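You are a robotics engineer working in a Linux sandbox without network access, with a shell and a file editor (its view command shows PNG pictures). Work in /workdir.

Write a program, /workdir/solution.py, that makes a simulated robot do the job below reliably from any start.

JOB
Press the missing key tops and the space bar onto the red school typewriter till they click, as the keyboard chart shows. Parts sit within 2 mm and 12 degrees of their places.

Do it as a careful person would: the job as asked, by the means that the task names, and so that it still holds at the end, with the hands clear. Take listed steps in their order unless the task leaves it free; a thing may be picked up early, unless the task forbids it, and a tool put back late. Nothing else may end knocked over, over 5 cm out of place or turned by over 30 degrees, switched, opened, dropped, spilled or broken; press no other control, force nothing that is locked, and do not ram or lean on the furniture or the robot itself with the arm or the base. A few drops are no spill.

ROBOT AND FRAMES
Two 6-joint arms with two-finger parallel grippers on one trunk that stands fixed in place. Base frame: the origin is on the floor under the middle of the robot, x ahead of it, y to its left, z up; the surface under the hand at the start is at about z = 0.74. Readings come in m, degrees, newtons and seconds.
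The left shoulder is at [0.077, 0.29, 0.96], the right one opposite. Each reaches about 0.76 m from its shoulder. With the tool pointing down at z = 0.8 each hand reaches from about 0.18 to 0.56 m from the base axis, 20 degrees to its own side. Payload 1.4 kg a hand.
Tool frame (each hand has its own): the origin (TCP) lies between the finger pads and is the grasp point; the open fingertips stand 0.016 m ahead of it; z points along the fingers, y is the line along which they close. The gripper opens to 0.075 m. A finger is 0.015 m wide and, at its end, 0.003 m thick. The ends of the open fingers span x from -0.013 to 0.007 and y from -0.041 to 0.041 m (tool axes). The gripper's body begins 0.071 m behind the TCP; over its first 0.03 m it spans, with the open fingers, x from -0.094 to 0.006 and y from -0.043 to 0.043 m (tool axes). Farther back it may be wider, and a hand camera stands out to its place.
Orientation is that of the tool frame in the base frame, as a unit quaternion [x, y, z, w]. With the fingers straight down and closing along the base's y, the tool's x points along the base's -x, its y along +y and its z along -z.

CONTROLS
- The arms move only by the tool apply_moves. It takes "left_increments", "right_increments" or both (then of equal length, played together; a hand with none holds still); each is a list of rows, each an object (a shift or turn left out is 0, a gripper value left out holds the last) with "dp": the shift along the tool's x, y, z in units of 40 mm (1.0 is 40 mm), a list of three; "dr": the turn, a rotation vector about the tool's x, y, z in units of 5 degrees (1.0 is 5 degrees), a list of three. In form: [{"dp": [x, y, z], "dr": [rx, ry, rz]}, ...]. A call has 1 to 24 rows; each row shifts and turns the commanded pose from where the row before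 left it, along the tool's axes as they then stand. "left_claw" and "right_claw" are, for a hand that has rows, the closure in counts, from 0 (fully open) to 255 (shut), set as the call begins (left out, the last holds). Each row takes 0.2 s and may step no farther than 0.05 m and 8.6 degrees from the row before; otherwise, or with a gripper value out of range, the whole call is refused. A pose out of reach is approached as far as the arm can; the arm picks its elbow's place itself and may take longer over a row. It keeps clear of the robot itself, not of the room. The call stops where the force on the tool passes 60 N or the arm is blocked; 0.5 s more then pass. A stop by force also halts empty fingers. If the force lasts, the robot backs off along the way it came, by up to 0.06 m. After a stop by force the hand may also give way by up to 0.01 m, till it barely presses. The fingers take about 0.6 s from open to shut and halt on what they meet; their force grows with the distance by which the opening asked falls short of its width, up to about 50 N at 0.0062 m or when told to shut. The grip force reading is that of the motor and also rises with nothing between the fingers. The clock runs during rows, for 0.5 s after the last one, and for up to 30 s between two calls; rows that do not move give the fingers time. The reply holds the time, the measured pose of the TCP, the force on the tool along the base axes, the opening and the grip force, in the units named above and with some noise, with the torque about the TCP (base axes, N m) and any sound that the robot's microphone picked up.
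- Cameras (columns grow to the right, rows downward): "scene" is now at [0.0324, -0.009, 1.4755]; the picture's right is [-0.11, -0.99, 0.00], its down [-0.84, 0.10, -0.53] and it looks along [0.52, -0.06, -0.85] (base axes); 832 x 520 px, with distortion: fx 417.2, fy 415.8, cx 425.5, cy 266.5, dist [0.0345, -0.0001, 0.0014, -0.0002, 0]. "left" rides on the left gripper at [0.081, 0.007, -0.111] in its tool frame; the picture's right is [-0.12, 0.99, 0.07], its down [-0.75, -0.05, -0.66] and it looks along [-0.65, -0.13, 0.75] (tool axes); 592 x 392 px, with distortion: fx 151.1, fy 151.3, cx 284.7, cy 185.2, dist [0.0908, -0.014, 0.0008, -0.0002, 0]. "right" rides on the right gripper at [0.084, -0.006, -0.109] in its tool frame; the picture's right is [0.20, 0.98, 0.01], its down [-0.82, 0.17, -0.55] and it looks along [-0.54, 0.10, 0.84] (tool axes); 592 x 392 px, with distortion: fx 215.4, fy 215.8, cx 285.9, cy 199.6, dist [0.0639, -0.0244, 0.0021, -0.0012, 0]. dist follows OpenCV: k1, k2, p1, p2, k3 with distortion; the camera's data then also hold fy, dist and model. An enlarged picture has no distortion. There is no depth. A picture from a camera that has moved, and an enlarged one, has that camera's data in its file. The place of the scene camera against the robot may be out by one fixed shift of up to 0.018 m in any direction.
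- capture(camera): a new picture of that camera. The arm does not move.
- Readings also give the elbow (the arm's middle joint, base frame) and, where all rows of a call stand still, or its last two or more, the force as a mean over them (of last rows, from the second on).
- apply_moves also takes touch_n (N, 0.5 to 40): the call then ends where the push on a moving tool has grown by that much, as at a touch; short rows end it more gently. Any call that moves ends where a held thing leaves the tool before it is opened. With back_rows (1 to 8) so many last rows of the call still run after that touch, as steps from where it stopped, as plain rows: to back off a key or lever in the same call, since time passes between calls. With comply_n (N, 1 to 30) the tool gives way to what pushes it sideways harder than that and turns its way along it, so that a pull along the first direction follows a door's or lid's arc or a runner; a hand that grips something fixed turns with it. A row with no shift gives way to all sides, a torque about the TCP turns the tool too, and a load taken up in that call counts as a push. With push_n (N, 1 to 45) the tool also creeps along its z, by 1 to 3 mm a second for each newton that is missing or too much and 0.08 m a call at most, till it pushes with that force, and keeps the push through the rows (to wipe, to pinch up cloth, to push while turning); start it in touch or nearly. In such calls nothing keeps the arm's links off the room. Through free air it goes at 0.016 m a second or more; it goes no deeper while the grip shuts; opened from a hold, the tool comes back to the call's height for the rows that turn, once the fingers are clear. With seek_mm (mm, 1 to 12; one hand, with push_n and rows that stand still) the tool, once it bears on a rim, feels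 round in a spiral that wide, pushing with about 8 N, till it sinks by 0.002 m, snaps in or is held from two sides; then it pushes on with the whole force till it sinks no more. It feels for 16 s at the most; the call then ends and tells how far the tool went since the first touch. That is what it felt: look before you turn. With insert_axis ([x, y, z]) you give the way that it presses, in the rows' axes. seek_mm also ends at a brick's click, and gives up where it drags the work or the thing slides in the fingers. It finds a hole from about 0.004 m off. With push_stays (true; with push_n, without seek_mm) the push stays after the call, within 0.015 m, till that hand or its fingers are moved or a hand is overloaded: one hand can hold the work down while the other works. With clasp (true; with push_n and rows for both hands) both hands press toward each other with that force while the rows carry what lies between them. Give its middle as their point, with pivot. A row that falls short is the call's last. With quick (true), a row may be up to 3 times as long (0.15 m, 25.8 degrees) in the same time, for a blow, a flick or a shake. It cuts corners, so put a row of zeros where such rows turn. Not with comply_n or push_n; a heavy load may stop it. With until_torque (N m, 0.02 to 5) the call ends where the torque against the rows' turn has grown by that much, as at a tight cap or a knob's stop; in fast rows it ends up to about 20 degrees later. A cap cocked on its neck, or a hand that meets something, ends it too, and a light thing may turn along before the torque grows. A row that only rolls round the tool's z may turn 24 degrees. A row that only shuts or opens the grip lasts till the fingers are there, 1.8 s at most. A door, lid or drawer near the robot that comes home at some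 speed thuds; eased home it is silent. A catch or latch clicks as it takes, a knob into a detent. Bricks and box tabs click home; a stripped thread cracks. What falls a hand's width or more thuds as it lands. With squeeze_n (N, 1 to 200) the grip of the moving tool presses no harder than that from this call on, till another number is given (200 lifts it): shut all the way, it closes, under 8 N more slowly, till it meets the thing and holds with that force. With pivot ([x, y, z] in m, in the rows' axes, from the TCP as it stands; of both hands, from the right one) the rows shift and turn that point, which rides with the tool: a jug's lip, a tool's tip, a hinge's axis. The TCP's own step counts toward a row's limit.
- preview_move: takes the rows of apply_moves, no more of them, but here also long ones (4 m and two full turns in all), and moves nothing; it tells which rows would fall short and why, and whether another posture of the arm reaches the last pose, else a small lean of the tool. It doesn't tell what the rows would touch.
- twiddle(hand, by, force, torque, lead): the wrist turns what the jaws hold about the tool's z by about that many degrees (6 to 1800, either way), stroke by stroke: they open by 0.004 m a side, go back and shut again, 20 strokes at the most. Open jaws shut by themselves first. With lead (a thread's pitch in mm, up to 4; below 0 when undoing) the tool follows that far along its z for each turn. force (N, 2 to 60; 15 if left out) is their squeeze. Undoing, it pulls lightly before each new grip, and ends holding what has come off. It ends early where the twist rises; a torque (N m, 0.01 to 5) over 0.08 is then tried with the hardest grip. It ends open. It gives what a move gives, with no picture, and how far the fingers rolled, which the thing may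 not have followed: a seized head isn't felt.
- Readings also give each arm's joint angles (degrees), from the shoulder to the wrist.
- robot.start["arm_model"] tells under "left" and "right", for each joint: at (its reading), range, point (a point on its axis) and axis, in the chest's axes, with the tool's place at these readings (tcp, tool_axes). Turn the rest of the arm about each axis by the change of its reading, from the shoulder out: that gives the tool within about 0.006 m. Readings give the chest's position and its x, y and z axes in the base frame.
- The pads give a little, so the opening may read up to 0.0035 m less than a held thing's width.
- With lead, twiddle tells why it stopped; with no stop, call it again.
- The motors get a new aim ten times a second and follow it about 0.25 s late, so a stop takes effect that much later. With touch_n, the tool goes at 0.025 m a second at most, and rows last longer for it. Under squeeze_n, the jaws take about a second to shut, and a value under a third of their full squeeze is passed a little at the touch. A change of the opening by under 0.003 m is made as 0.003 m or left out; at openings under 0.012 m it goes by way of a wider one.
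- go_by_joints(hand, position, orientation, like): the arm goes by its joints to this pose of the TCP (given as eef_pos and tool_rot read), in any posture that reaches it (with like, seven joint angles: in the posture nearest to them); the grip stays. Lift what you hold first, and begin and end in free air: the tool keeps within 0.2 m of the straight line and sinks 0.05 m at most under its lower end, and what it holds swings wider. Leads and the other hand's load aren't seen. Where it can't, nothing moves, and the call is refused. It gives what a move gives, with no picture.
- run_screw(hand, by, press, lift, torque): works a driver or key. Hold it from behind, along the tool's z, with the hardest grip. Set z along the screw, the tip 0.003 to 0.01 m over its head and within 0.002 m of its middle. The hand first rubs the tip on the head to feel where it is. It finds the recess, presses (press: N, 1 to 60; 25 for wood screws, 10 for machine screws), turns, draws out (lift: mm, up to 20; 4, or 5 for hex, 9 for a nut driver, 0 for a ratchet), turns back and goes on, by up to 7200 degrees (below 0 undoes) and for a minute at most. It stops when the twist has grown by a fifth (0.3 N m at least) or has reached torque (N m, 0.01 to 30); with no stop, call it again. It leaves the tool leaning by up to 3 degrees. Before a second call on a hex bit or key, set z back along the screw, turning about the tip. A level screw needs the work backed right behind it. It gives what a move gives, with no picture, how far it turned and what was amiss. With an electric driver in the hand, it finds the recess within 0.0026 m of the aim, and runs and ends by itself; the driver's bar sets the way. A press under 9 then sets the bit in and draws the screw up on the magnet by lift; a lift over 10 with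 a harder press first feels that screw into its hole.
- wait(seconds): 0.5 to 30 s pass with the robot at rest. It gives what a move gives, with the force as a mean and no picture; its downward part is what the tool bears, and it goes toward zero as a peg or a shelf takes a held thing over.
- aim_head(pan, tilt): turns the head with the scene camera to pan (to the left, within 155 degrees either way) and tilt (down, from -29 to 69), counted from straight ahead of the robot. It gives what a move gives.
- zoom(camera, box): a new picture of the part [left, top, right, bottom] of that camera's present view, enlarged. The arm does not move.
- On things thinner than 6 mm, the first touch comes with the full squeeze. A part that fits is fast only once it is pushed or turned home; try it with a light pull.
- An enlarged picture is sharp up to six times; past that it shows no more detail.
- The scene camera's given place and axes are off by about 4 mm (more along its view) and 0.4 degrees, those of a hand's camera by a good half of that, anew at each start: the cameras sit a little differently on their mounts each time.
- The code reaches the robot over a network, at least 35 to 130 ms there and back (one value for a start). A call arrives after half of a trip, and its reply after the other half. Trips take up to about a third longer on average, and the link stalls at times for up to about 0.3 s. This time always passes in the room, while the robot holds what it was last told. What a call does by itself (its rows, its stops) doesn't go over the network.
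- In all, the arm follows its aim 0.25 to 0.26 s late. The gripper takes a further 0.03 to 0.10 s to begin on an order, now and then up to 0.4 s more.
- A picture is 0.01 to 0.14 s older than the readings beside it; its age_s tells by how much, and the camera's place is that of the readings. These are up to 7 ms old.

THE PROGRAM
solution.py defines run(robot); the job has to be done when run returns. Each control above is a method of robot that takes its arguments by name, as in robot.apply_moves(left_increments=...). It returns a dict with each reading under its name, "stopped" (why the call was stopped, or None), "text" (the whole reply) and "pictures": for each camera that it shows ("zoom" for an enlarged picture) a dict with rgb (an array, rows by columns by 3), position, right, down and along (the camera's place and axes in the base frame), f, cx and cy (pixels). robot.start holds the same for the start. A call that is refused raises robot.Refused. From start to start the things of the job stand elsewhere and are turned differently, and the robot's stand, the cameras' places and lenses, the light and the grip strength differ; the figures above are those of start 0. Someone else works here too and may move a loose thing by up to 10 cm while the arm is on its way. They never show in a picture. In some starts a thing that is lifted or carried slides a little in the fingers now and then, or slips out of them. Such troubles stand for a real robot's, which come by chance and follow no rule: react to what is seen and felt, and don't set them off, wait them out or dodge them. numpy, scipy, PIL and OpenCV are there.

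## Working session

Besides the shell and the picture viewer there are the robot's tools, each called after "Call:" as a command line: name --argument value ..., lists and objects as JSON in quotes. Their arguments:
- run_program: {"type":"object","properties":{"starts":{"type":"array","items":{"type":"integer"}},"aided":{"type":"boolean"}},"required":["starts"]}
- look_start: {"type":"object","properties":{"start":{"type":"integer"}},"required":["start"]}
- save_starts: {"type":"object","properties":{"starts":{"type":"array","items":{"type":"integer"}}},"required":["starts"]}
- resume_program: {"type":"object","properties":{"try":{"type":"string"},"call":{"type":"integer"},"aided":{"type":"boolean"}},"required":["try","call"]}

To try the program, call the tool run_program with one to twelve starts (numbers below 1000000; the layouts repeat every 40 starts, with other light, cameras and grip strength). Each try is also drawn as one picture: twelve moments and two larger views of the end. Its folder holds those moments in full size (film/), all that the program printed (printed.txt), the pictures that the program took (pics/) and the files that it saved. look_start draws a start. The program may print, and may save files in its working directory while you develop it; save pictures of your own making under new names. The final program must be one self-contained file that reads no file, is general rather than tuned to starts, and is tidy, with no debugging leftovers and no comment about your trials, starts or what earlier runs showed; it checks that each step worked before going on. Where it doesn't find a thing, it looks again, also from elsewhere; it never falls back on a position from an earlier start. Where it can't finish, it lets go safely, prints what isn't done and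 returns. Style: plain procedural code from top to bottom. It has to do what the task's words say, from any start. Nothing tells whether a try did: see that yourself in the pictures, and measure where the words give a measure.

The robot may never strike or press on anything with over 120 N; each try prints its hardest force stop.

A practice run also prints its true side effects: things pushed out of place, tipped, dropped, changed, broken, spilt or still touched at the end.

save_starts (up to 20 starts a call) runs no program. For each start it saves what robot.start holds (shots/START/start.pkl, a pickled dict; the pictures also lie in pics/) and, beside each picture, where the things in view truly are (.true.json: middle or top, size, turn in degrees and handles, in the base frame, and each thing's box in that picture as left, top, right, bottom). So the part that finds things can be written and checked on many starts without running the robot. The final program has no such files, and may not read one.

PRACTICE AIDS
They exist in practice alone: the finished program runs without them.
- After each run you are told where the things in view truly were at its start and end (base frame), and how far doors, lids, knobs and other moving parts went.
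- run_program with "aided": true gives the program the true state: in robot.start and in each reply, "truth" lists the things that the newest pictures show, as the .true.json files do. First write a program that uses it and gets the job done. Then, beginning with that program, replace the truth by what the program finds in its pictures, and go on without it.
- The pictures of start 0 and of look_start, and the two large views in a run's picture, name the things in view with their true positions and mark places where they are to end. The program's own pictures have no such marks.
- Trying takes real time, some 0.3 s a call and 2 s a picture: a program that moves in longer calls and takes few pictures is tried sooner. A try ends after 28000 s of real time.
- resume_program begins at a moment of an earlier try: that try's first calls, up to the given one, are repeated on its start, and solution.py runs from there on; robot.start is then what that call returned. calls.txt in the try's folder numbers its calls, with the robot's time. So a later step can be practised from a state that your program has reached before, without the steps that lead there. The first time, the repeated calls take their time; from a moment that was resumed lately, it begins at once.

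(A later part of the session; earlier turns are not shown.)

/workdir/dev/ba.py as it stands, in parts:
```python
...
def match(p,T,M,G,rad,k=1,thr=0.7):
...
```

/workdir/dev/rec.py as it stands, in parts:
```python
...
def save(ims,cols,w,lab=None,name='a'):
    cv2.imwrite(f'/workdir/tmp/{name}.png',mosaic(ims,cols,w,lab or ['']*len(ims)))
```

```bash
cd /workdir; cat > dev/lint.py <<'EOF'
import dis,builtins,types,ast,re
src=open('/workdir/solution.py').read();code=compile(src,'s','exec');ns={};exec(code,ns)
used=set()
def walk(c):
    for i in dis.get_instructions(c):
        if i.opname in('LOAD_GLOBAL','LOAD_NAME'):
            used.add(i.argval)
            if i.argval not in ns and not hasattr(builtins,i.argval): print('undefined',i.argval,c.co_name)
    for k in c.co_consts:
        if isinstance(k,types.CodeType): walk(k)
walk(code)
print('unused globals',[n for n in ns if n not in used and not n.startswith('__')])
for f in ast.walk(ast.parse(src)):
    if isinstance(f,ast.FunctionDef):
        st={n.id for n in ast.walk(f) if isinstance(n,ast.Name) and isinstance(n.ctx,ast.Store)}|{a.arg for a in f.args.args}
        ld={n.id for n in ast.walk(f) if isinstance(n,ast.Name) and isinstance(n.ctx,ast.Load)}
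        if st-ld-{'_'}: print('unused in',f.name,st-ld-{'_'})
        if st&set(ns): print('shadow in',f.name,st&set(ns))
EOF
python3 dev/lint.py; mkdir -p dev/bak52 && cp dev/p?.py dev/glyphs.txt solution.py dev/bak52/
```

```text
unused globals ['run']
```

```bash
cd /workdir && python3 dev/lint.py; wc -l solution.py; grep -c '#D' solution.py; ls | head -50
```

```text
unused globals ['run']
1782 solution.py
0
__pycache__
dev
mos.py
pics
runs
shots
show.py
solution.py
start0
tmp
```

Call:
run_program --starts '[400,401,403,408,411,414,417,419,422,428,432,437]'

```text
start 400: the program ran to its end; ended at 862 s after 820 calls; force stops 0; side effects: none; picture: runs/053_start400/film.png
truly, at the start (base frame, m): red school typewriter middle [0.537, -0.037, 0.816], turned -87.0 degrees; space bar middle [0.507, -0.298, 0.762], turned -87.0 degrees; letter a key top middle [0.383, -0.304, 0.761], turned -87.0 degrees; letter s key top middle [0.452, 0.314, 0.761], turned -89.0 degrees; letter d key top middle [0.37, 0.265, 0.761], turned -89.0 degrees; letter f key top middle [0.426, -0.349, 0.761], turned -87.0 degrees; letter g key top middle [0.413, 0.218, 0.761], turned -89.0 degrees; letter h key top middle [0.385, -0.351, 0.761], turned -87.0 degrees; letter j key top middle [0.424, -0.302, 0.761], turned -87.0 degrees; letter k key top middle [0.454, 0.219, 0.761], turned -89.0 degrees; letter l key top middle [0.411, 0.313, 0.761], turned -89.0 degrees; letter z key top middle [0.371, 0.217, 0.761], turned -89.0 degrees; letter x key top middle [0.465, -0.3, 0.761], turned -87.0 degrees; letter c key top middle [0.422, -0.255, 0.761], turned -87.0 degrees; letter v key top middle [0.369, 0.312, 0.761], turned -89.0 degrees; letter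 b key top middle [0.463, -0.253, 0.761], turned -87.0 degrees
truly, at the end (base frame, m): red school typewriter middle [0.54, -0.041, 0.816], turned -86.0 degrees; space bar middle [0.419, -0.066, 0.775], turned 94.0 degrees; letter a key top middle [0.45, 0.023, 0.787], turned -86.0 degrees; letter s key top middle [0.451, 0.005, 0.787], turned -86.0 degrees; letter d key top middle [0.452, -0.013, 0.787], turned -86.0 degrees; letter f key top middle [0.454, -0.031, 0.787], turned -87.0 degrees; letter g key top middle [0.455, -0.049, 0.787], turned -86.0 degrees; letter h key top middle [0.457, -0.067, 0.787], turned -86.0 degrees; letter j key top middle [0.458, -0.085, 0.787], turned -85.0 degrees; letter k key top middle [0.459, -0.103, 0.787], turned -86.0 degrees; letter l key top middle [0.461, -0.121, 0.787], turned -87.0 degrees; letter z key top middle [0.432, 0.016, 0.778], turned -86.0 degrees; letter x key top middle [0.433, -0.002, 0.778], turned -86.0 degrees; letter c key top middle [0.435, -0.021, 0.778], turned -86.0 degrees; letter v key top middle [0.436, -0.039, 0.778], turned -84.0 degrees; letter b key top middle [0.437, -0.058, 0.778], turned -86.0 degrees

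start 401: the program ran to its end; ended at 849 s after 852 calls; force stops 0; side effects: none; picture: runs/053_start401/film.png
truly, at the start (base frame, m): red school typewriter middle [0.445, -0.122, 0.818], turned -86.0 degrees; space bar middle [0.427, -0.364, 0.768], turned 114.0 degrees; letter a key top middle [0.32, -0.412, 0.767], turned -66.0 degrees; letter s key top middle [0.402, 0.215, 0.767], turned -88.0 degrees; letter d key top middle [0.326, 0.167, 0.767], turned -88.0 degrees; letter f key top middle [0.374, -0.437, 0.767], turned -66.0 degrees; letter g key top middle [0.367, 0.124, 0.767], turned -88.0 degrees; letter h key top middle [0.338, -0.453, 0.767], turned -66.0 degrees; letter j key top middle [0.356, -0.396, 0.767], turned -66.0 degrees; letter k key top middle [0.406, 0.125, 0.767], turned -88.0 degrees; letter l key top middle [0.363, 0.213, 0.767], turned -88.0 degrees; letter z key top middle [0.327, 0.122, 0.767], turned -88.0 degrees; letter x key top middle [0.391, -0.38, 0.767], turned -66.0 degrees; letter c key top middle [0.337, -0.355, 0.767], turned -66.0 degrees; letter v key top middle [0.324, 0.211, 0.767], turned -88.0 degrees; letter b key top middle [0.373, -0.339, 0.767], turned -66.0 degrees
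truly, at the end (base frame, m): red school typewriter middle [0.445, -0.122, 0.818], turned -86.0 degrees; space bar middle [0.331, -0.145, 0.78], turned -86.0 degrees; letter a key top middle [0.36, -0.061, 0.791], turned -86.0 degrees; letter s key top middle [0.362, -0.078, 0.791], turned -86.0 degrees; letter d key top middle [0.363, -0.095, 0.791], turned -86.0 degrees; letter f key top middle [0.364, -0.112, 0.791], turned -86.0 degrees; letter g key top middle [0.366, -0.128, 0.791], turned -86.0 degrees; letter h key top middle [0.367, -0.145, 0.791], turned -86.0 degrees; letter j key top middle [0.368, -0.162, 0.791], turned -86.0 degrees; letter k key top middle [0.37, -0.179, 0.791], turned -86.0 degrees; letter l key top middle [0.371, -0.196, 0.791], turned -85.0 degrees; letter z key top middle [0.343, -0.068, 0.783], turned -85.0 degrees; letter x key top middle [0.345, -0.085, 0.783], turned -85.0 degrees; letter c key top middle [0.346, -0.102, 0.783], turned -86.0 degrees; letter v key top middle [0.347, -0.12, 0.783], turned -86.0 degrees; letter b key top middle [0.349, -0.137, 0.783], turned -86.0 degrees

start 403: the program ran to its end; ended at 1157 s after 1063 calls; force stops 0; side effects: none; picture: runs/053_start403/film.png
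truly, at the start (base frame, m): red school typewriter middle [0.583, 0.052, 0.805], turned 175.0 degrees; space bar middle [0.459, -0.236, 0.753], turned 100.0 degrees; letter a key top middle [0.34, -0.256, 0.752], turned -80.0 degrees; letter s key top middle [0.417, 0.406, 0.752], turned -93.0 degrees; letter d key top middle [0.334, 0.365, 0.752], turned -93.0 degrees; letter f key top middle [0.387, -0.294, 0.752], turned -80.0 degrees; letter g key top middle [0.372, 0.317, 0.752], turned -93.0 degrees; letter h key top middle [0.348, -0.301, 0.752], turned -80.0 degrees; letter j key top middle [0.38, -0.249, 0.752], turned -80.0 degrees; letter k key top middle [0.412, 0.315, 0.752], turned -93.0 degrees; letter l key top middle [0.377, 0.408, 0.752], turned -93.0 degrees; letter z key top middle [0.332, 0.319, 0.752], turned -93.0 degrees; letter x key top middle [0.419, -0.242, 0.752], turned -80.0 degrees; letter c key top middle [0.372, -0.204, 0.752], turned -80.0 degrees; letter v key top middle [0.337, 0.411, 0.752], turned -93.0 degrees; letter b key top middle [0.412, -0.197, 0.752], turned -80.0 degrees
truly, at the end (base frame, m): red school typewriter middle [0.457, 0.069, 0.805], turned -98.0 degrees; space bar middle [0.338, 0.071, 0.766], turned 82.0 degrees; letter a key top middle [0.386, 0.149, 0.777], turned -98.0 degrees; letter s key top middle [0.383, 0.132, 0.777], turned -98.0 degrees; letter d key top middle [0.381, 0.115, 0.777], turned -98.0 degrees; letter f key top middle [0.378, 0.097, 0.777], turned -98.0 degrees; letter g key top middle [0.376, 0.08, 0.777], turned -98.0 degrees; letter h key top middle [0.373, 0.063, 0.777], turned -100.0 degrees; letter j key top middle [0.371, 0.046, 0.777], turned -97.0 degrees; letter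 k key top middle [0.368, 0.028, 0.777], turned -98.0 degrees; letter l key top middle [0.366, 0.011, 0.777], turned -99.0 degrees; letter z key top middle [0.367, 0.146, 0.769], turned -98.0 degrees; letter x key top middle [0.365, 0.128, 0.769], turned -99.0 degrees; letter c key top middle [0.362, 0.111, 0.769], turned -98.0 degrees; letter v key top middle [0.359, 0.093, 0.769], turned -99.0 degrees; letter b key top middle [0.357, 0.075, 0.769], turned -96.0 degrees

start 408: the program ran to its end; ended at 1376 s after 1355 calls; force stops 1, the hardest at 60 N; side effects: none; picture: runs/053_start408/film.png
truly, at the start (base frame, m): red school typewriter middle [0.666, -0.088, 0.821], turned -105.0 degrees; space bar middle [0.566, -0.379, 0.769], turned -100.0 degrees; letter a key top middle [0.448, -0.357, 0.769], turned -100.0 degrees; letter s key top middle [0.603, 0.231, 0.769], turned -102.0 degrees; letter d key top middle [0.515, 0.203, 0.769], turned -102.0 degrees; letter f key top middle [0.48, -0.409, 0.769], turned -100.0 degrees; letter g key top middle [0.545, 0.15, 0.769], turned -102.0 degrees; letter h key top middle [0.44, -0.402, 0.769], turned -100.0 degrees; letter j key top middle [0.488, -0.364, 0.769], turned -100.0 degrees; letter k key top middle [0.584, 0.142, 0.769], turned -102.0 degrees; letter l key top middle [0.563, 0.239, 0.769], turned -102.0 degrees; letter z key top middle [0.506, 0.158, 0.769], turned -102.0 degrees; letter x key top middle [0.527, -0.372, 0.769], turned -100.0 degrees; letter c key top middle [0.496, -0.32, 0.769], turned -100.0 degrees; letter v key top middle [0.524, 0.248, 0.769], turned -102.0 degrees; letter b key top middle [0.535, -0.327, 0.769], turned -100.0 degrees
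truly, at the end (base frame, m): red school typewriter middle [0.578, -0.076, 0.821], turned -108.0 degrees; space bar middle [0.461, -0.053, 0.782], turned -108.0 degrees; letter a key top middle [0.522, 0.015, 0.793], turned -110.0 degrees; letter d key top middle [0.511, -0.018, 0.793], turned -109.0 degrees; letter f key top middle [0.506, -0.034, 0.793], turned -108.0 degrees; letter g key top middle [0.5, -0.051, 0.793], turned -108.0 degrees; letter h key top middle [0.495, -0.067, 0.793], turned -108.0 degrees; letter j key top middle [0.489, -0.084, 0.793], turned -110.0 degrees; letter k key top middle [0.484, -0.1, 0.793], turned -108.0 degrees; letter l key top middle [0.479, -0.117, 0.793], turned -108.0 degrees; letter z key top middle [0.503, 0.015, 0.785], turned -109.0 degrees; letter x key top middle [0.498, -0.002, 0.785], turned -108.0 degrees; letter c key top middle [0.492, -0.019, 0.785], turned -108.0 degrees; letter v key top middle [0.487, -0.035, 0.785], turned -106.0 degrees; letter b key top middle [0.481, -0.052, 0.785], turned -107.0 degrees; letter n key top middle [0.475, -0.069, 0.785], turned -109.0 degrees

start 411: the program ran to its end; ended at 1225 s after 1179 calls; force stops 0; side effects: none; picture: runs/053_start411/film.png
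truly, at the start (base frame, m): red school typewriter middle [0.507, -0.041, 0.807], turned -115.0 degrees; space bar middle [0.441, -0.335, 0.756], turned 79.0 degrees; letter a key top middle [0.326, -0.313, 0.756], turned -101.0 degrees; letter s key top middle [0.457, 0.258, 0.756], turned -107.0 degrees; letter d key top middle [0.369, 0.239, 0.756], turned -107.0 degrees; letter f key top middle [0.356, -0.364, 0.756], turned -101.0 degrees; letter g key top middle [0.394, 0.185, 0.756], turned -107.0 degrees; letter h key top middle [0.317, -0.357, 0.756], turned -101.0 degrees; letter j key top middle [0.364, -0.32, 0.756], turned -101.0 degrees; letter k key top middle [0.431, 0.173, 0.756], turned -107.0 degrees; letter l key top middle [0.42, 0.27, 0.756], turned -107.0 degrees; letter z key top middle [0.356, 0.196, 0.756], turned -107.0 degrees; letter x key top middle [0.402, -0.328, 0.756], turned -101.0 degrees; letter c key top middle [0.372, -0.277, 0.756], turned -101.0 degrees; letter v key top middle [0.383, 0.282, 0.756], turned -107.0 degrees; letter b key top middle [0.411, -0.284, 0.756], turned -101.0 degrees
truly, at the end (base frame, m): red school typewriter middle [0.507, -0.041, 0.807], turned -115.0 degrees; space bar middle [0.396, -0.005, 0.769], turned 65.0 degrees; letter a key top middle [0.463, 0.054, 0.78], turned -115.0 degrees; letter s key top middle [0.456, 0.039, 0.78], turned -115.0 degrees; letter d key top middle [0.449, 0.023, 0.78], turned -115.0 degrees; letter f key top middle [0.442, 0.008, 0.78], turned -115.0 degrees; letter g key top middle [0.435, -0.008, 0.78], turned -114.0 degrees; letter h key top middle [0.427, -0.023, 0.78], turned -115.0 degrees; letter j key top middle [0.42, -0.039, 0.78], turned -115.0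 degrees; letter k key top middle [0.413, -0.054, 0.78], turned -115.0 degrees; letter l key top middle [0.406, -0.07, 0.78], turned -115.0 degrees; letter z key top middle [0.445, 0.056, 0.772], turned -115.0 degrees; letter x key top middle [0.438, 0.04, 0.772], turned -115.0 degrees; letter c key top middle [0.43, 0.025, 0.772], turned -115.0 degrees; letter v key top middle [0.423, 0.009, 0.772], turned -115.0 degrees; letter b key top middle [0.416, -0.007, 0.772], turned -115.0 degrees

start 414: the program ran to its end; ended at 1061 s after 931 calls; force stops 0; side effects: none; picture: runs/053_start414/film.png
truly, at the start (base frame, m): red school typewriter middle [0.458, 0.034, 0.818], turned -180.0 degrees; space bar middle [0.481, -0.205, 0.764], turned -90.0 degrees; letter a key top middle [0.358, -0.205, 0.764], turned -90.0 degrees; letter s key top middle [0.51, 0.39, 0.764], turned -101.0 degrees; letter d key top middle [0.421, 0.359, 0.764], turned -101.0 degrees; letter f key top middle [0.399, -0.252, 0.764], turned -90.0 degrees; letter g key top middle [0.452, 0.305, 0.764], turned -101.0 degrees; letter h key top middle [0.358, -0.252, 0.764], turned -90.0 degrees; letter j key top middle [0.399, -0.205, 0.764], turned -90.0 degrees; letter k key top middle [0.492, 0.297, 0.764], turned -101.0 degrees; letter l key top middle [0.47, 0.398, 0.764], turned -101.0 degrees; letter z key top middle [0.411, 0.313, 0.764], turned -101.0 degrees; letter x key top middle [0.44, -0.205, 0.764], turned -90.0 degrees; letter c key top middle [0.399, -0.158, 0.764], turned -90.0 degrees; letter v key top middle [0.43, 0.406, 0.764], turned -101.0 degrees; letter b key top middle [0.44, -0.158, 0.764], turned -90.0 degrees
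truly, at the end (base frame, m): red school typewriter middle [0.501, 0.053, 0.818], turned -105.0 degrees; space bar middle [0.379, 0.07, 0.778], turned -105.0 degrees; letter a key top middle [0.438, 0.144, 0.789], turned -107.0 degrees; letter s key top middle [0.433, 0.126, 0.789], turned -105.0 degrees; letter d key top middle [0.429, 0.109, 0.789], turned -105.0 degrees; letter f key top middle [0.424, 0.092, 0.789], turned -106.0 degrees; letter g key top middle [0.419, 0.074, 0.789], turned -105.0 degrees; letter h key top middle [0.415, 0.057, 0.789], turned -105.0 degrees; letter j key top middle [0.41, 0.04, 0.789], turned -105.0 degrees; letter k key top middle [0.405, 0.023, 0.789], turned -105.0 degrees; letter l key top middle [0.401, 0.005, 0.789], turned -105.0 degrees; letter z key top middle [0.419, 0.143, 0.781], turned -105.0 degrees; letter x key top middle [0.414, 0.125, 0.781], turned -106.0 degrees; letter c key top middle [0.409, 0.107, 0.781], turned -108.0 degrees; letter v key top middle [0.404, 0.09, 0.781], turned -105.0 degrees; letter b key top middle [0.4, 0.072, 0.781], turned -105.0 degrees

start 417: the program ran to its end; ended at 1151 s after 1073 calls; force stops 0; side effects: none; picture: runs/053_start417/film.png
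truly, at the start (base frame, m): red school typewriter middle [0.369, 0.444, 0.808], turned 34.0 degrees; space bar middle [0.5, 0.144, 0.756], turned 130.0 degrees; letter a key top middle [0.429, 0.049, 0.756], turned -37.0 degrees; letter s key top middle [0.044, 0.559, 0.756], turned -52.0 degrees; letter d key top middle [0.01, 0.475, 0.756], turned -52.0 degrees; letter f key top middle [0.489, 0.054, 0.756], turned -37.0 degrees; letter g key top middle [0.07, 0.464, 0.756], turned -52.0 degrees; letter h key top middle [0.466, 0.022, 0.756], turned -37.0 degrees; letter j key top middle [0.453, 0.081, 0.756], turned -37.0 degrees; letter k key top middle [0.101, 0.488, 0.756], turned -52.0 degrees; letter l key top middle [0.013, 0.535, 0.756], turned -52.0 degrees; letter z key top middle [0.039, 0.439, 0.756], turned -52.0 degrees; letter x key top middle [0.477, 0.112, 0.756], turned -37.0 degrees; letter c key top middle [0.417, 0.107, 0.756], turned -37.0 degrees; letter v key top middle [-0.018, 0.51, 0.756], turned -52.0 degrees; letter n key top middle [0.072, 0.524, 0.756], turned -52.0 degrees
truly, at the end (base frame, m): red school typewriter middle [0.281, 0.507, 0.808], turned 12.0 degrees; space bar middle [0.32, 0.396, 0.769], turned -168.0 degrees; letter a key top middle [0.231, 0.414, 0.78], turned 12.0 degrees; letter s key top middle [0.248, 0.418, 0.78], turned 12.0 degrees; letter d key top middle [0.265, 0.421, 0.78], turned 12.0 degrees; letter f key top middle [0.282, 0.425, 0.78], turned 12.0 degrees; letter g key top middle [0.299, 0.428, 0.78], turned 12.0 degrees; letter h key top middle [0.315, 0.432, 0.78], turned 12.0 degrees; letter j key top middle [0.332, 0.436, 0.78], turned 11.0 degrees; letter k key top middle [0.349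, 0.439, 0.78], turned 12.0 degrees; letter l key top middle [0.366, 0.443, 0.78], turned 12.0 degrees; letter z key top middle [0.241, 0.398, 0.772], turned 13.0 degrees; letter x key top middle [0.258, 0.402, 0.772], turned 12.0 degrees; letter c key top middle [0.275, 0.405, 0.772], turned 11.0 degrees; letter v key top middle [0.292, 0.409, 0.772], turned 12.0 degrees; letter b key top middle [0.309, 0.413, 0.772], turned 10.0 degrees

start 419: the program ran to its end; ended at 1457 s after 1299 calls; force stops 0; side effects: none; picture: runs/053_start419/film.png
truly, at the start (base frame, m): red school typewriter middle [0.685, -0.008, 0.818], turned 69.0 degrees; space bar middle [0.421, -0.38, 0.765], turned 89.0 degrees; letter a key top middle [0.298, -0.378, 0.764], turned -91.0 degrees; letter s key top middle [0.483, 0.231, 0.764], turned -102.0 degrees; letter d key top middle [0.393, 0.202, 0.764], turned -102.0 degrees; letter f key top middle [0.338, -0.425, 0.764], turned -91.0 degrees; letter g key top middle [0.423, 0.148, 0.764], turned -102.0 degrees; letter h key top middle [0.297, -0.424, 0.764], turned -91.0 degrees; letter j key top middle [0.339, -0.378, 0.764], turned -91.0 degrees; letter k key top middle [0.463, 0.139, 0.764], turned -102.0 degrees; letter l key top middle [0.443, 0.239, 0.764], turned -102.0 degrees; letter z key top middle [0.383, 0.156, 0.764], turned -102.0 degrees; letter x key top middle [0.38, -0.379, 0.764], turned -91.0 degrees; letter c key top middle [0.34, -0.332, 0.764], turned -91.0 degrees; letter v key top middle [0.403, 0.248, 0.764], turned -102.0 degrees; letter b key top middle [0.381, -0.332, 0.764], turned -91.0 degrees
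truly, at the end (base frame, m): red school typewriter middle [0.518, -0.037, 0.818], turned -80.0 degrees; space bar middle [0.401, -0.073, 0.778], turned 100.0 degrees; letter a key top middle [0.423, 0.018, 0.79], turned -80.0 degrees; letter s key top middle [0.426, 0.0, 0.79], turned -80.0 degrees; letter d key top middle [0.429, -0.017, 0.79], turned -81.0 degrees; letter f key top middle [0.432, -0.035, 0.79], turned -80.0 degrees; letter g key top middle [0.435, -0.052, 0.79], turned -80.0 degrees; letter h key top middle [0.439, -0.07, 0.79], turned -80.0 degrees; letter j key top middle [0.442, -0.087, 0.79], turned -81.0 degrees; letter k key top middle [0.445, -0.105, 0.79], turned -81.0 degrees; letter l key top middle [0.448, -0.123, 0.79], turned -80.0 degrees; letter z key top middle [0.406, 0.009, 0.781], turned -80.0 degrees; letter x key top middle [0.409, -0.009, 0.781], turned -80.0 degrees; letter c key top middle [0.412, -0.027, 0.781], turned -80.0 degrees; letter v key top middle [0.416, -0.045, 0.781], turned -80.0 degrees; letter b key top middle [0.419, -0.063, 0.781], turned -80.0 degrees

start 422: the program ran to its end; ended at 914 s after 810 calls; force stops 0; side effects: none; picture: runs/053_start422/film.png
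truly, at the start (base frame, m): red school typewriter middle [0.529, 0.037, 0.81], turned -106.0 degrees; space bar middle [0.49, -0.232, 0.757], turned -90.0 degrees; letter a key top middle [0.369, -0.232, 0.757], turned -90.0 degrees; letter s key top middle [0.414, 0.382, 0.757], turned -77.0 degrees; letter d key top middle [0.346, 0.318, 0.757], turned -77.0 degrees; letter f key top middle [0.409, -0.278, 0.757], turned -90.0 degrees; letter g key top middle [0.396, 0.282, 0.757], turned -77.0 degrees; letter h key top middle [0.368, -0.278, 0.757], turned -90.0 degrees; letter j key top middle [0.409, -0.232, 0.757], turned -90.0 degrees; letter k key top middle [0.436, 0.291, 0.757], turned -77.0 degrees; letter l key top middle [0.375, 0.372, 0.757], turned -77.0 degrees; letter z key top middle [0.357, 0.273, 0.757], turned -77.0 degrees; letter x key top middle [0.45, -0.232, 0.757], turned -90.0 degrees; letter c key top middle [0.409, -0.186, 0.757], turned -90.0 degrees; letter v key top middle [0.335, 0.363, 0.757], turned -77.0 degrees; letter b key top middle [0.45, -0.186, 0.757], turned -90.0 degrees
truly, at the end (base frame, m): red school typewriter middle [0.529, 0.037, 0.81], turned -106.0 degrees; space bar middle [0.41, 0.056, 0.77], turned -106.0 degrees; letter a key top middle [0.469, 0.127, 0.782], turned -108.0 degrees; letter s key top middle [0.464, 0.11, 0.782], turned -106.0 degrees; letter d key top middle [0.459, 0.093, 0.782], turned -106.0 degrees; letter f key top middle [0.454, 0.076, 0.782], turned -105.0 degrees; letter g key top middle [0.449, 0.059, 0.782], turned -107.0 degrees; letter h key top middle [0.444, 0.042, 0.782], turned -106.0 degrees; letter j key top middle [0.439, 0.025, 0.782], turned -107.0 degrees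; letter k key top middle [0.435, 0.008, 0.782], turned -107.0 degrees; letter l key top middle [0.43, -0.009, 0.782], turned -106.0 degrees; letter z key top middle [0.45, 0.126, 0.773], turned -106.0 degrees; letter x key top middle [0.445, 0.109, 0.773], turned -106.0 degrees; letter c key top middle [0.44, 0.092, 0.773], turned -105.0 degrees; letter v key top middle [0.435, 0.074, 0.773], turned -106.0 degrees; letter b key top middle [0.43, 0.057, 0.773], turned -106.0 degrees

start 428: the program ran to its end; ended at 1062 s after 967 calls; force stops 0; side effects: none; picture: runs/053_start428/film.png
truly, at the start (base frame, m): red school typewriter middle [0.643, -0.062, 0.818], turned -87.0 degrees; space bar middle [0.591, -0.375, 0.768], turned 81.0 degrees; letter a key top middle [0.476, -0.356, 0.767], turned -99.0 degrees; letter s key top middle [0.531, 0.259, 0.767], turned -85.0 degrees; letter d key top middle [0.458, 0.208, 0.767], turned -85.0 degrees; letter f key top middle [0.507, -0.406, 0.767], turned -99.0 degrees; letter g key top middle [0.5, 0.167, 0.767], turned -85.0 degrees; letter h key top middle [0.469, -0.4, 0.767], turned -99.0 degrees; letter j key top middle [0.514, -0.363, 0.767], turned -99.0 degrees; letter k key top middle [0.539, 0.171, 0.767], turned -85.0 degrees; letter l key top middle [0.493, 0.256, 0.767], turned -85.0 degrees; letter z key top middle [0.462, 0.164, 0.767], turned -85.0 degrees; letter x key top middle [0.553, -0.369, 0.767], turned -99.0 degrees; letter c key top middle [0.522, -0.319, 0.767], turned -99.0 degrees; letter v key top middle [0.454, 0.252, 0.767], turned -85.0 degrees; letter b key top middle [0.56, -0.325, 0.767], turned -99.0 degrees
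truly, at the end (base frame, m): red school typewriter middle [0.546, -0.051, 0.818], turned -93.0 degrees; space bar middle [0.431, -0.061, 0.78], turned -93.0 degrees; letter a key top middle [0.47, 0.019, 0.791], turned -93.0 degrees; letter s key top middle [0.469, 0.002, 0.791], turned -93.0 degrees; letter d key top middle [0.468, -0.015, 0.791], turned -93.0 degrees; letter f key top middle [0.467, -0.032, 0.791], turned -92.0 degrees; letter g key top middle [0.467, -0.048, 0.791], turned -92.0 degrees; letter h key top middle [0.466, -0.065, 0.791], turned -92.0 degrees; letter j key top middle [0.465, -0.082, 0.791], turned -94.0 degrees; letter k key top middle [0.465, -0.099, 0.791], turned -92.0 degrees; letter l key top middle [0.464, -0.116, 0.791], turned -93.0 degrees; letter z key top middle [0.452, 0.014, 0.783], turned -92.0 degrees; letter x key top middle [0.451, -0.003, 0.783], turned -93.0 degrees; letter c key top middle [0.451, -0.02, 0.783], turned -92.0 degrees; letter v key top middle [0.45, -0.037, 0.783], turned -93.0 degrees; letter b key top middle [0.449, -0.055, 0.783], turned -93.0 degrees

start 432: the program ran to its end; ended at 2055 s after 1880 calls; force stops 0; side effects: none; picture: runs/053_start432/film.png
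truly, at the start (base frame, m): red school typewriter middle [0.62, -0.035, 0.818], turned -73.0 degrees; space bar middle [0.613, -0.329, 0.764], turned 90.0 degrees; letter a key top middle [0.49, -0.33, 0.764], turned -90.0 degrees; letter s key top middle [0.521, 0.262, 0.764], turned -98.0 degrees; letter d key top middle [0.433, 0.227, 0.764], turned -98.0 degrees; letter f key top middle [0.531, -0.377, 0.764], turned -90.0 degrees; letter g key top middle [0.467, 0.175, 0.764], turned -98.0 degrees; letter h key top middle [0.49, -0.377, 0.764], turned -90.0 degrees; letter j key top middle [0.531, -0.33, 0.764], turned -90.0 degrees; letter k key top middle [0.508, 0.169, 0.764], turned -98.0 degrees; letter l key top middle [0.48, 0.268, 0.764], turned -98.0 degrees; letter z key top middle [0.426, 0.18, 0.764], turned -98.0 degrees; letter x key top middle [0.572, -0.33, 0.764], turned -90.0 degrees; letter c key top middle [0.531, -0.283, 0.764], turned -90.0 degrees; letter v key top middle [0.439, 0.274, 0.764], turned -98.0 degrees; letter b key top middle [0.572, -0.283, 0.764], turned -90.0 degrees
truly, at the end (base frame, m): red school typewriter middle [0.628, -0.039, 0.818], turned -71.0 degrees; space bar middle [0.518, -0.093, 0.778], turned 109.0 degrees; letter a key top middle [0.525, 0.001, 0.789], turned -71.0 degrees; letter s key top middle [0.531, -0.016, 0.789], turned -70.0 degrees; letter d key top middle [0.537, -0.033, 0.789], turned -71.0 degrees; letter f key top middle [0.543, -0.05, 0.789], turned -71.0 degrees; letter g key top middle [0.549, -0.067, 0.789], turned -71.0 degrees; letter h key top middle [0.555, -0.084, 0.789], turned -72.0 degrees; letter j key top middle [0.561, -0.101, 0.789], turned -71.0 degrees; letter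 k key top middle [0.567, -0.118, 0.789], turned -71.0 degrees; letter l key top middle [0.573, -0.135, 0.789], turned -71.0 degrees; letter z key top middle [0.51, -0.011, 0.781], turned -73.0 degrees; letter x key top middle [0.516, -0.028, 0.781], turned -70.0 degrees; letter c key top middle [0.522, -0.046, 0.781], turned -71.0 degrees; letter v key top middle [0.528, -0.063, 0.781], turned -71.0 degrees; letter b key top middle [0.534, -0.08, 0.781], turned -70.0 degrees

start 437: the program ran to its end; ended at 1326 s after 1170 calls; force stops 0; side effects: none; picture: runs/053_start437/film.png
truly, at the start (base frame, m): red school typewriter middle [0.653, -0.027, 0.809], turned 179.0 degrees; space bar middle [0.495, -0.315, 0.756], turned 88.0 degrees; letter a key top middle [0.373, -0.31, 0.755], turned -92.0 degrees; letter s key top middle [0.502, 0.298, 0.755], turned -107.0 degrees; letter d key top middle [0.41, 0.277, 0.755], turned -107.0 degrees; letter f key top middle [0.412, -0.358, 0.755], turned -92.0 degrees; letter g key top middle [0.435, 0.221, 0.755], turned -107.0 degrees; letter h key top middle [0.371, -0.356, 0.755], turned -92.0 degrees; letter j key top middle [0.414, -0.312, 0.755], turned -92.0 degrees; letter k key top middle [0.474, 0.209, 0.755], turned -107.0 degrees; letter l key top middle [0.463, 0.31, 0.755], turned -107.0 degrees; letter z key top middle [0.397, 0.233, 0.755], turned -107.0 degrees; letter x key top middle [0.454, -0.313, 0.755], turned -92.0 degrees; letter c key top middle [0.415, -0.265, 0.755], turned -92.0 degrees; letter v key top middle [0.424, 0.322, 0.755], turned -107.0 degrees; letter b key top middle [0.456, -0.267, 0.755], turned -92.0 degrees
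truly, at the end (base frame, m): red school typewriter middle [0.537, -0.063, 0.809], turned -113.0 degrees; space bar middle [0.421, -0.031, 0.769], turned 67.0 degrees; letter a key top middle [0.487, 0.034, 0.781], turned -111.0 degrees; letter s key top middle [0.481, 0.017, 0.781], turned -115.0 degrees; letter d key top middle [0.474, 0.001, 0.781], turned -113.0 degrees; letter f key top middle [0.467, -0.015, 0.781], turned -113.0 degrees; letter g key top middle [0.46, -0.031, 0.781], turned -112.0 degrees; letter h key top middle [0.453, -0.048, 0.781], turned -112.0 degrees; letter j key top middle [0.447, -0.064, 0.781], turned -112.0 degrees; letter k key top middle [0.44, -0.08, 0.781], turned -113.0 degrees; letter l key top middle [0.433, -0.097, 0.781], turned -113.0 degrees; letter z key top middle [0.468, 0.035, 0.772], turned -113.0 degrees; letter x key top middle [0.461, 0.019, 0.772], turned -113.0 degrees; letter c key top middle [0.454, 0.002, 0.772], turned -112.0 degrees; letter v key top middle [0.448, -0.015, 0.772], turned -112.0 degrees; letter b key top middle [0.441, -0.031, 0.772], turned -112.0 degrees
```

```bash
cd /workdir && for d in runs/053_*; do echo "== $d"; cat $d/printed.txt | tail -8; done
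```

```text
== runs/053_start400
== runs/053_start401
== runs/053_start403
== runs/053_start408
== runs/053_start411
== runs/053_start414
== runs/053_start417
== runs/053_start419
== runs/053_start422
== runs/053_start428
== runs/053_start432
== runs/053_start437
```

View /workdir/runs/053_start408/film.png

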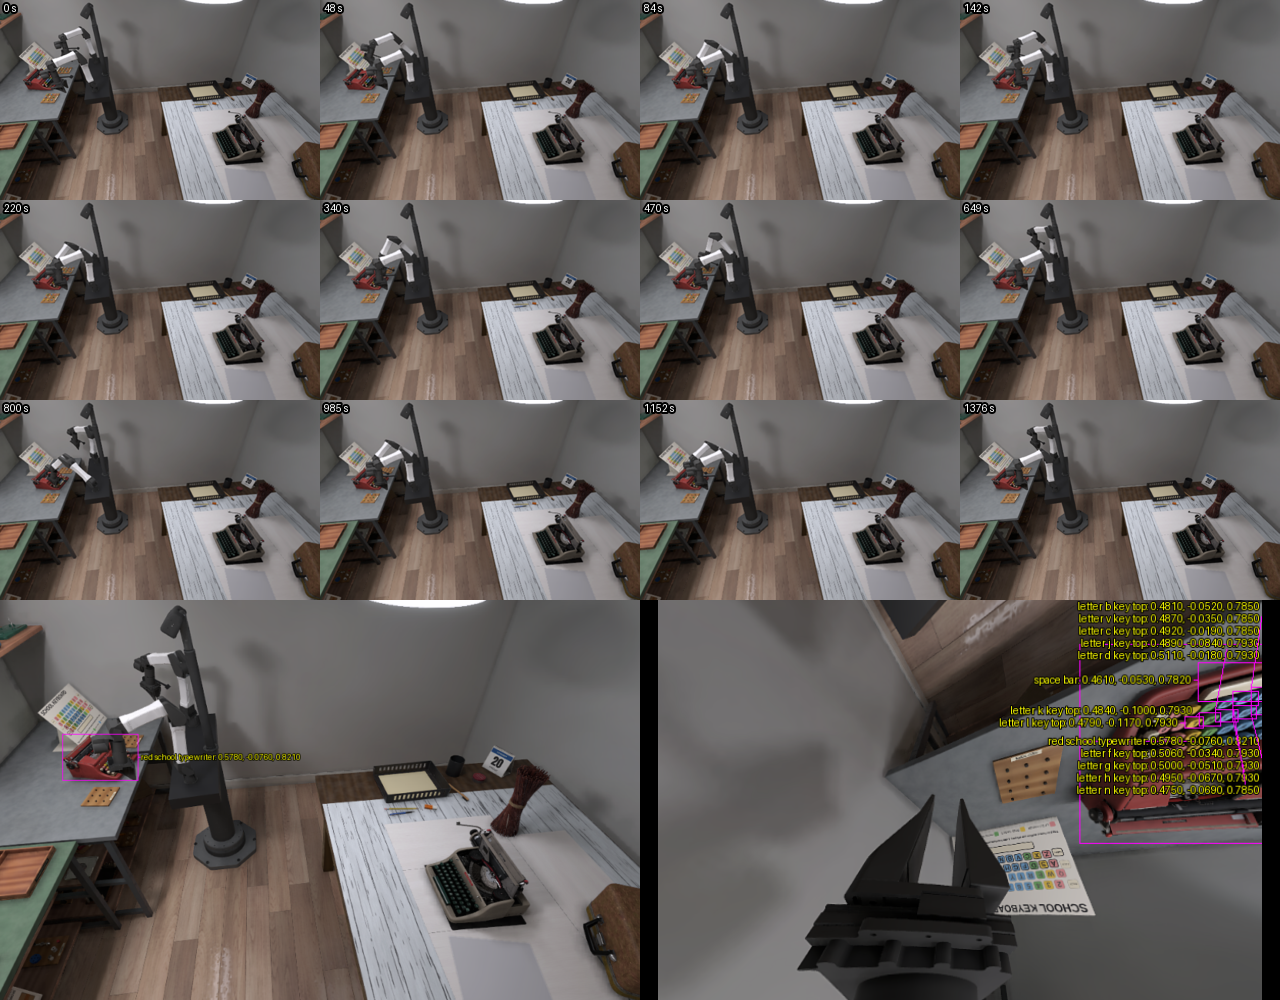

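```bash
cd /workdir && ls runs/053_start408 runs/053_start408/film; ls runs/053_start408/pics | tail -12; tail -15 runs/053_start408/calls.txt | cut -c1-260; cat dev/p9.py
```

```text
runs/053_start408:
calls.txt
film
film.png
pics
printed.txt
solution.py

runs/053_start408/film:
00_0s.png
01_48s.png
02_84s.png
03_142s.png
04_220s.png
05_340s.png
06_470s.png
07_649s.png
08_800s.png
09_985s.png
10_1152s.png
11_1376s.png
986_zoom.json
986_zoom.png
988_zoom.json
988_zoom.png
990_zoom.json
990_zoom.png
995_zoom.json
995_zoom.png
997_zoom.json
997_zoom.png
999_zoom.json
999_zoom.png
1341 1357.6 s apply_moves
1342 1357.7 s zoom
1343 1358.5 s apply_moves
1344 1361.8 s apply_moves
1345 1363.0 s apply_moves
1346 1364.0 s apply_moves
1347 1365.0 s apply_moves
1348 1365.9 s apply_moves
1349 1366.7 s apply_moves
1350 1367.5 s apply_moves
1351 1369.0 s apply_moves
1352 1371.8 s apply_moves
1353 1373.6 s apply_moves
1354 1373.7 s zoom
1355 1375.5 s apply_moves
# ---------------------------------------------------------------- the job

def begin(robot):
    """A part is on a thing, at a place in its frame; or in a hand; or on nothing, near a place in the base frame."""
    parts = [SimpleNamespace(name=name, rank=rank, size=PART_SIZES.get(name, KEY_SIZE), tint=chroma(colour_of(name)),
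                             seat=seat, on=None, place=None, hand=None, askew=False, clicked=False, pressed=False,
                             tries=0, searches=0, failed=[], trouble="it was not found")
             for rank, (name, seat) in enumerate(places_in(MISSING_ROWS))]
    job = SimpleNamespace(robot=robot, now=robot.start, parts=parts, keyboard=None, racks=[], size=0.97,
                          mounts={}, ratios={}, working=None, sounds=[])
    job.log = open("log.txt", "w"); job.dump = open("dump.pkl", "wb"); job.shots = 0  #D
    for hand in HANDS:
        picture = robot.start["pictures"][hand]
        eye = shift(*1000 * np.array(picture["position"]))
        axes = np.transpose([picture["right"], picture["down"], picture["along"]])
        eye[:3, :3] = Rotation.from_matrix(axes).as_matrix()
        job.mounts[hand] = inv(tool_pose(job, hand)) @ eye
    return job


def attempt(job, step, *arguments):
    """Run a step. If it doesn't work out, raise the hands off the work and return what went wrong."""
    try:
        step(job, *arguments)
        return None
    except (Setback, job.robot.Refused) as setback:
        note(job, "SETBACK", setback)  #D
        for hand in HANDS:
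            if tool_pose(job, hand)[2, 3] < 870:
                with suppress(Setback):
                    move(job, hand, shift(z=35) @ tool_pose(job, hand), 5)
        return str(setback)


DROPS = {2: 0.3, 5: 0.4, 6: 0.15, 11: 0.9, 14: 0.7, 16: 0.3, 18: 0.6} if 0 else {}  #D
def drop(job, hold, part, grip, share):  #D
    way = plan_way(job, hold.hand, tool_pose(job, hold.hand), above(job, hold.hand, *hold.target, grip, 30), 12)  #D
    way = [pose for a, b in zip(way, way[1:]) if not np.allclose(a, b) for pose in line(a, b, 45)]  #D
    follow(job, hold.hand, way[:max(1, int(share * len(way)))])  #D
    part.on, part.place = None, tool_pose(job, hold.hand)  #D
    play(job, hold.hand, [{}] * 4, 30)  #D
    raise Setback("practice drop")  #D
def advance(job, part, plan=None):
    """Carry a part as planned, or else on toward its seat, or press it home if it is there."""
    if part.on in list(HANDS) and (part.name not in GLYPHS or part.tries > 18):
        let_go(job, part)
        return
    if part.on in [None, *HANDS]:
        recover(job, part)
        return
    source = part.on, part.place
    hold = plan or (plan_press(job, part) if at_seat(job, part) else plan_carry(job, part, part.on))
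    note(job, "PRESS" if at_seat(job, part) else "PART", part.name, hold.hand, hold.room, yaw_of(hold.grip) - 90, np.degrees(np.arcsin(-hold.grip[2, 0])), hold.target[1][:2, 3], time.process_time())  #D
    if hold.room < 3:
        raise Setback("it is out of reach")
    make_room(job, hold.hand)
    part.hand = hold.hand
    part.failed.append((hold.hand, hold.grip))
    if hold.hand not in job.keyboard.seen:
        overlook(job, hold.hand, job.keyboard)
    elif at_seat(job, part):
        press_home(job, hold.hand, part, hold.grip)
    elif hold.target[0] is job.keyboard and any(other is not part for other in parts_near(job, hold.target[1], 5)):
        raise Setback("its stem is taken")
    else:
        grip = pick(job, hold.hand, part, hold.grip)
        if not job.keyboard.slid.any() and abs(job.keyboard.level[1, 3]) < 300 and DROPS.get(part.rank) and hold.target[0] is job.keyboard: drop(job, hold, part, grip, DROPS.pop(part.rank))  #D
        if DROPS and part.rank == 0 and not job.keyboard.slid.any() and -77 < yaw_of(job.keyboard.level) < -60: raise Setback("practice stuck")  #D
        for target in [hold.target] * 2 + [source] * 2:
            if part.on == hold.hand and not part.askew:
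                part.trouble = attempt(job, set_down, hold.hand, part, grip, *target) or part.trouble
        if part.on is not hold.target[0]:
            return
    part.failed.pop()


def errand(job, part, slide):
    """A carry that a key needs before its turn, or None.

    It leaves its peg if that is wanted as a handle. It changes racks, by way of a stem, if no stem to change hands on
    will be left at its turn.
    """
    if part.name not in GLYPHS or part.on is None or at_seat(job, part):
        return None
    pegs = bare_pegs(job, [rack for rack in job.racks if not slide or rack is not slide[0]])
    handle = (slide and part.on is slide[0]
              and np.allclose(part.place[:3, 3], max(PEGS, key=lambda peg: lead_of(peg, *slide))))
    if part.on is job.keyboard:
        plan = carry_via(job, part, (part.on, part.place), pegs)
    elif any(not at_seat(job, other) for other in parts_on(job, job.keyboard)):
        return None
    elif handle or (plan_carry(job, part, part.on).room < 10
                    and any(direct_carry(job, part, peg).room > 14 for peg in pegs)):
        stems = lone_stems(job, [other for other in job.parts[-9:] if other is not part])
        plan = carry_via(job, part, (part.on, part.place), stems)
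    else:
        return None
    return plan if plan.room > 9 else None


def fit_parts(job):
    """Fill each row from the right: between two fitted keys the fingers would have no room to let go."""
    while True:
        if sum(part.pressed for part in job.parts) >= LIMIT: break  #D
        left = [part for part in job.parts if part.place is not None and not part.pressed]
        held = [part for part in left if part.on in list(HANDS)]
        fallen = [part for part in left if part.on is None and part.name in GLYPHS and part.tries < 14]
        waiting = [part for part in left if part.on is not None and part.tries < 18]
        if held and held[0].tries > 21 or not held + fallen + waiting:
            return
        part, plan, slide = (held + fallen + waiting)[0], None, None
        if not held + fallen and part.on is not job.keyboard:
            slide = plan_slide(job, part)
            errands = ((other, errand(job, other, slide)) for other in waiting[1:])
            part, plan = next((entry for entry in errands if entry[1]), (part, None))
        part.tries += 1
        step = (slide_rack, *slide) if slide and not plan else (advance, part, plan)
        part.trouble = attempt(job, *step) or part.trouble


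def run(robot):
    cv2.setNumThreads(1)
    job = begin(robot)
    for _ in range(3):
        trouble = attempt(job, survey) or attempt(job, calibrate_both)
        if not trouble:
            break
    if not trouble:
        slide_typewriter(job)
        fit_parts(job)
        for rack, _ in product(job.racks, range(3)):
            if norm(rack.slid) > 35:
                attempt(job, slide_rack, rack, -0.87 * rack.slid)
    for hand in HANDS:
        attempt(job, park, hand)
    for part in job.parts:
        if not part.pressed:
            if LIMIT < 19: print(trouble); break  #D
            print(f"Not fitted: {part.name} ({trouble or part.trouble})")
```

```bash
cd /workdir && cat > dev/last.py <<'EOF'
import sys, glob, re, os
from PIL import Image, ImageDraw
runs = sorted(glob.glob('runs/' + sys.argv[1]))
W = 480
tiles = []
for r in runs:
    ps = sorted(glob.glob(r + '/pics/*.png'), key=lambda p: int(re.match(r'\d+', os.path.basename(p)).group()))
    im = Image.open(ps[-1]).convert('RGB')
    im = im.resize((W, int(W * im.height / im.width)))
    ImageDraw.Draw(im).text((3, 3), r[5:] + ' ' + os.path.basename(ps[-1]), fill=(255, 255, 0))
    tiles.append(im)
H = max(t.height for t in tiles)
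cols = 4
out = Image.new('RGB', (W * cols, H * ((len(tiles) + cols - 1) // cols)))
for i, t in enumerate(tiles):
    out.paste(t, (i % cols * W, i // cols * H))
out.save('tmp/a.png')
print(out.size)
EOF
python3 dev/last.py '053_*'; grep -n "def park" -A28 dev/p2.py dev/p4.py dev/p5.py dev/p3.py | head -80; grep -n "def make_room" -A25 dev/p*.py | head -50
```

```text
(1920, 954)
dev/p2.py:141:def park(job, hand):
dev/p2.py-142-    """A wall may stand beside the bench, so the hand goes outward only once it is known how the bench runs."""
dev/p2.py-143-    bearing = yaw_of(bench_of(job)) + 90 + 28 * HANDS[hand] if len(job.racks) == 2 else 0
dev/p2.py-144-    goal = shift(*shoulder_of(hand)) @ turn(z=bearing) @ shift(245, 0, 30) @ attitude(0, 12)
dev/p2.py-145-    if norm(goal[:3, 3] - tool_pose(job, hand)[:3, 3]) > 40:
dev/p2.py-146-        travel(job, hand, goal)
dev/p2.py-147-
dev/p2.py-148-
dev/p2.py-149-def make_room(job, hand):
dev/p2.py-150-    job.working = hand
dev/p2.py-151-    for other in HANDS:
dev/p2.py-152-        if other != hand:
dev/p2.py-153-            park(job, other)
dev/p2.py-154-
dev/p2.py-155-
dev/p2.py:149:def make_room(job, hand):
dev/p2.py-150-    job.working = hand
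dev/p2.py-151-    for other in HANDS:
dev/p2.py-152-        if other != hand:
dev/p2.py-153-            park(job, other)
dev/p2.py-154-
dev/p2.py-155-
```

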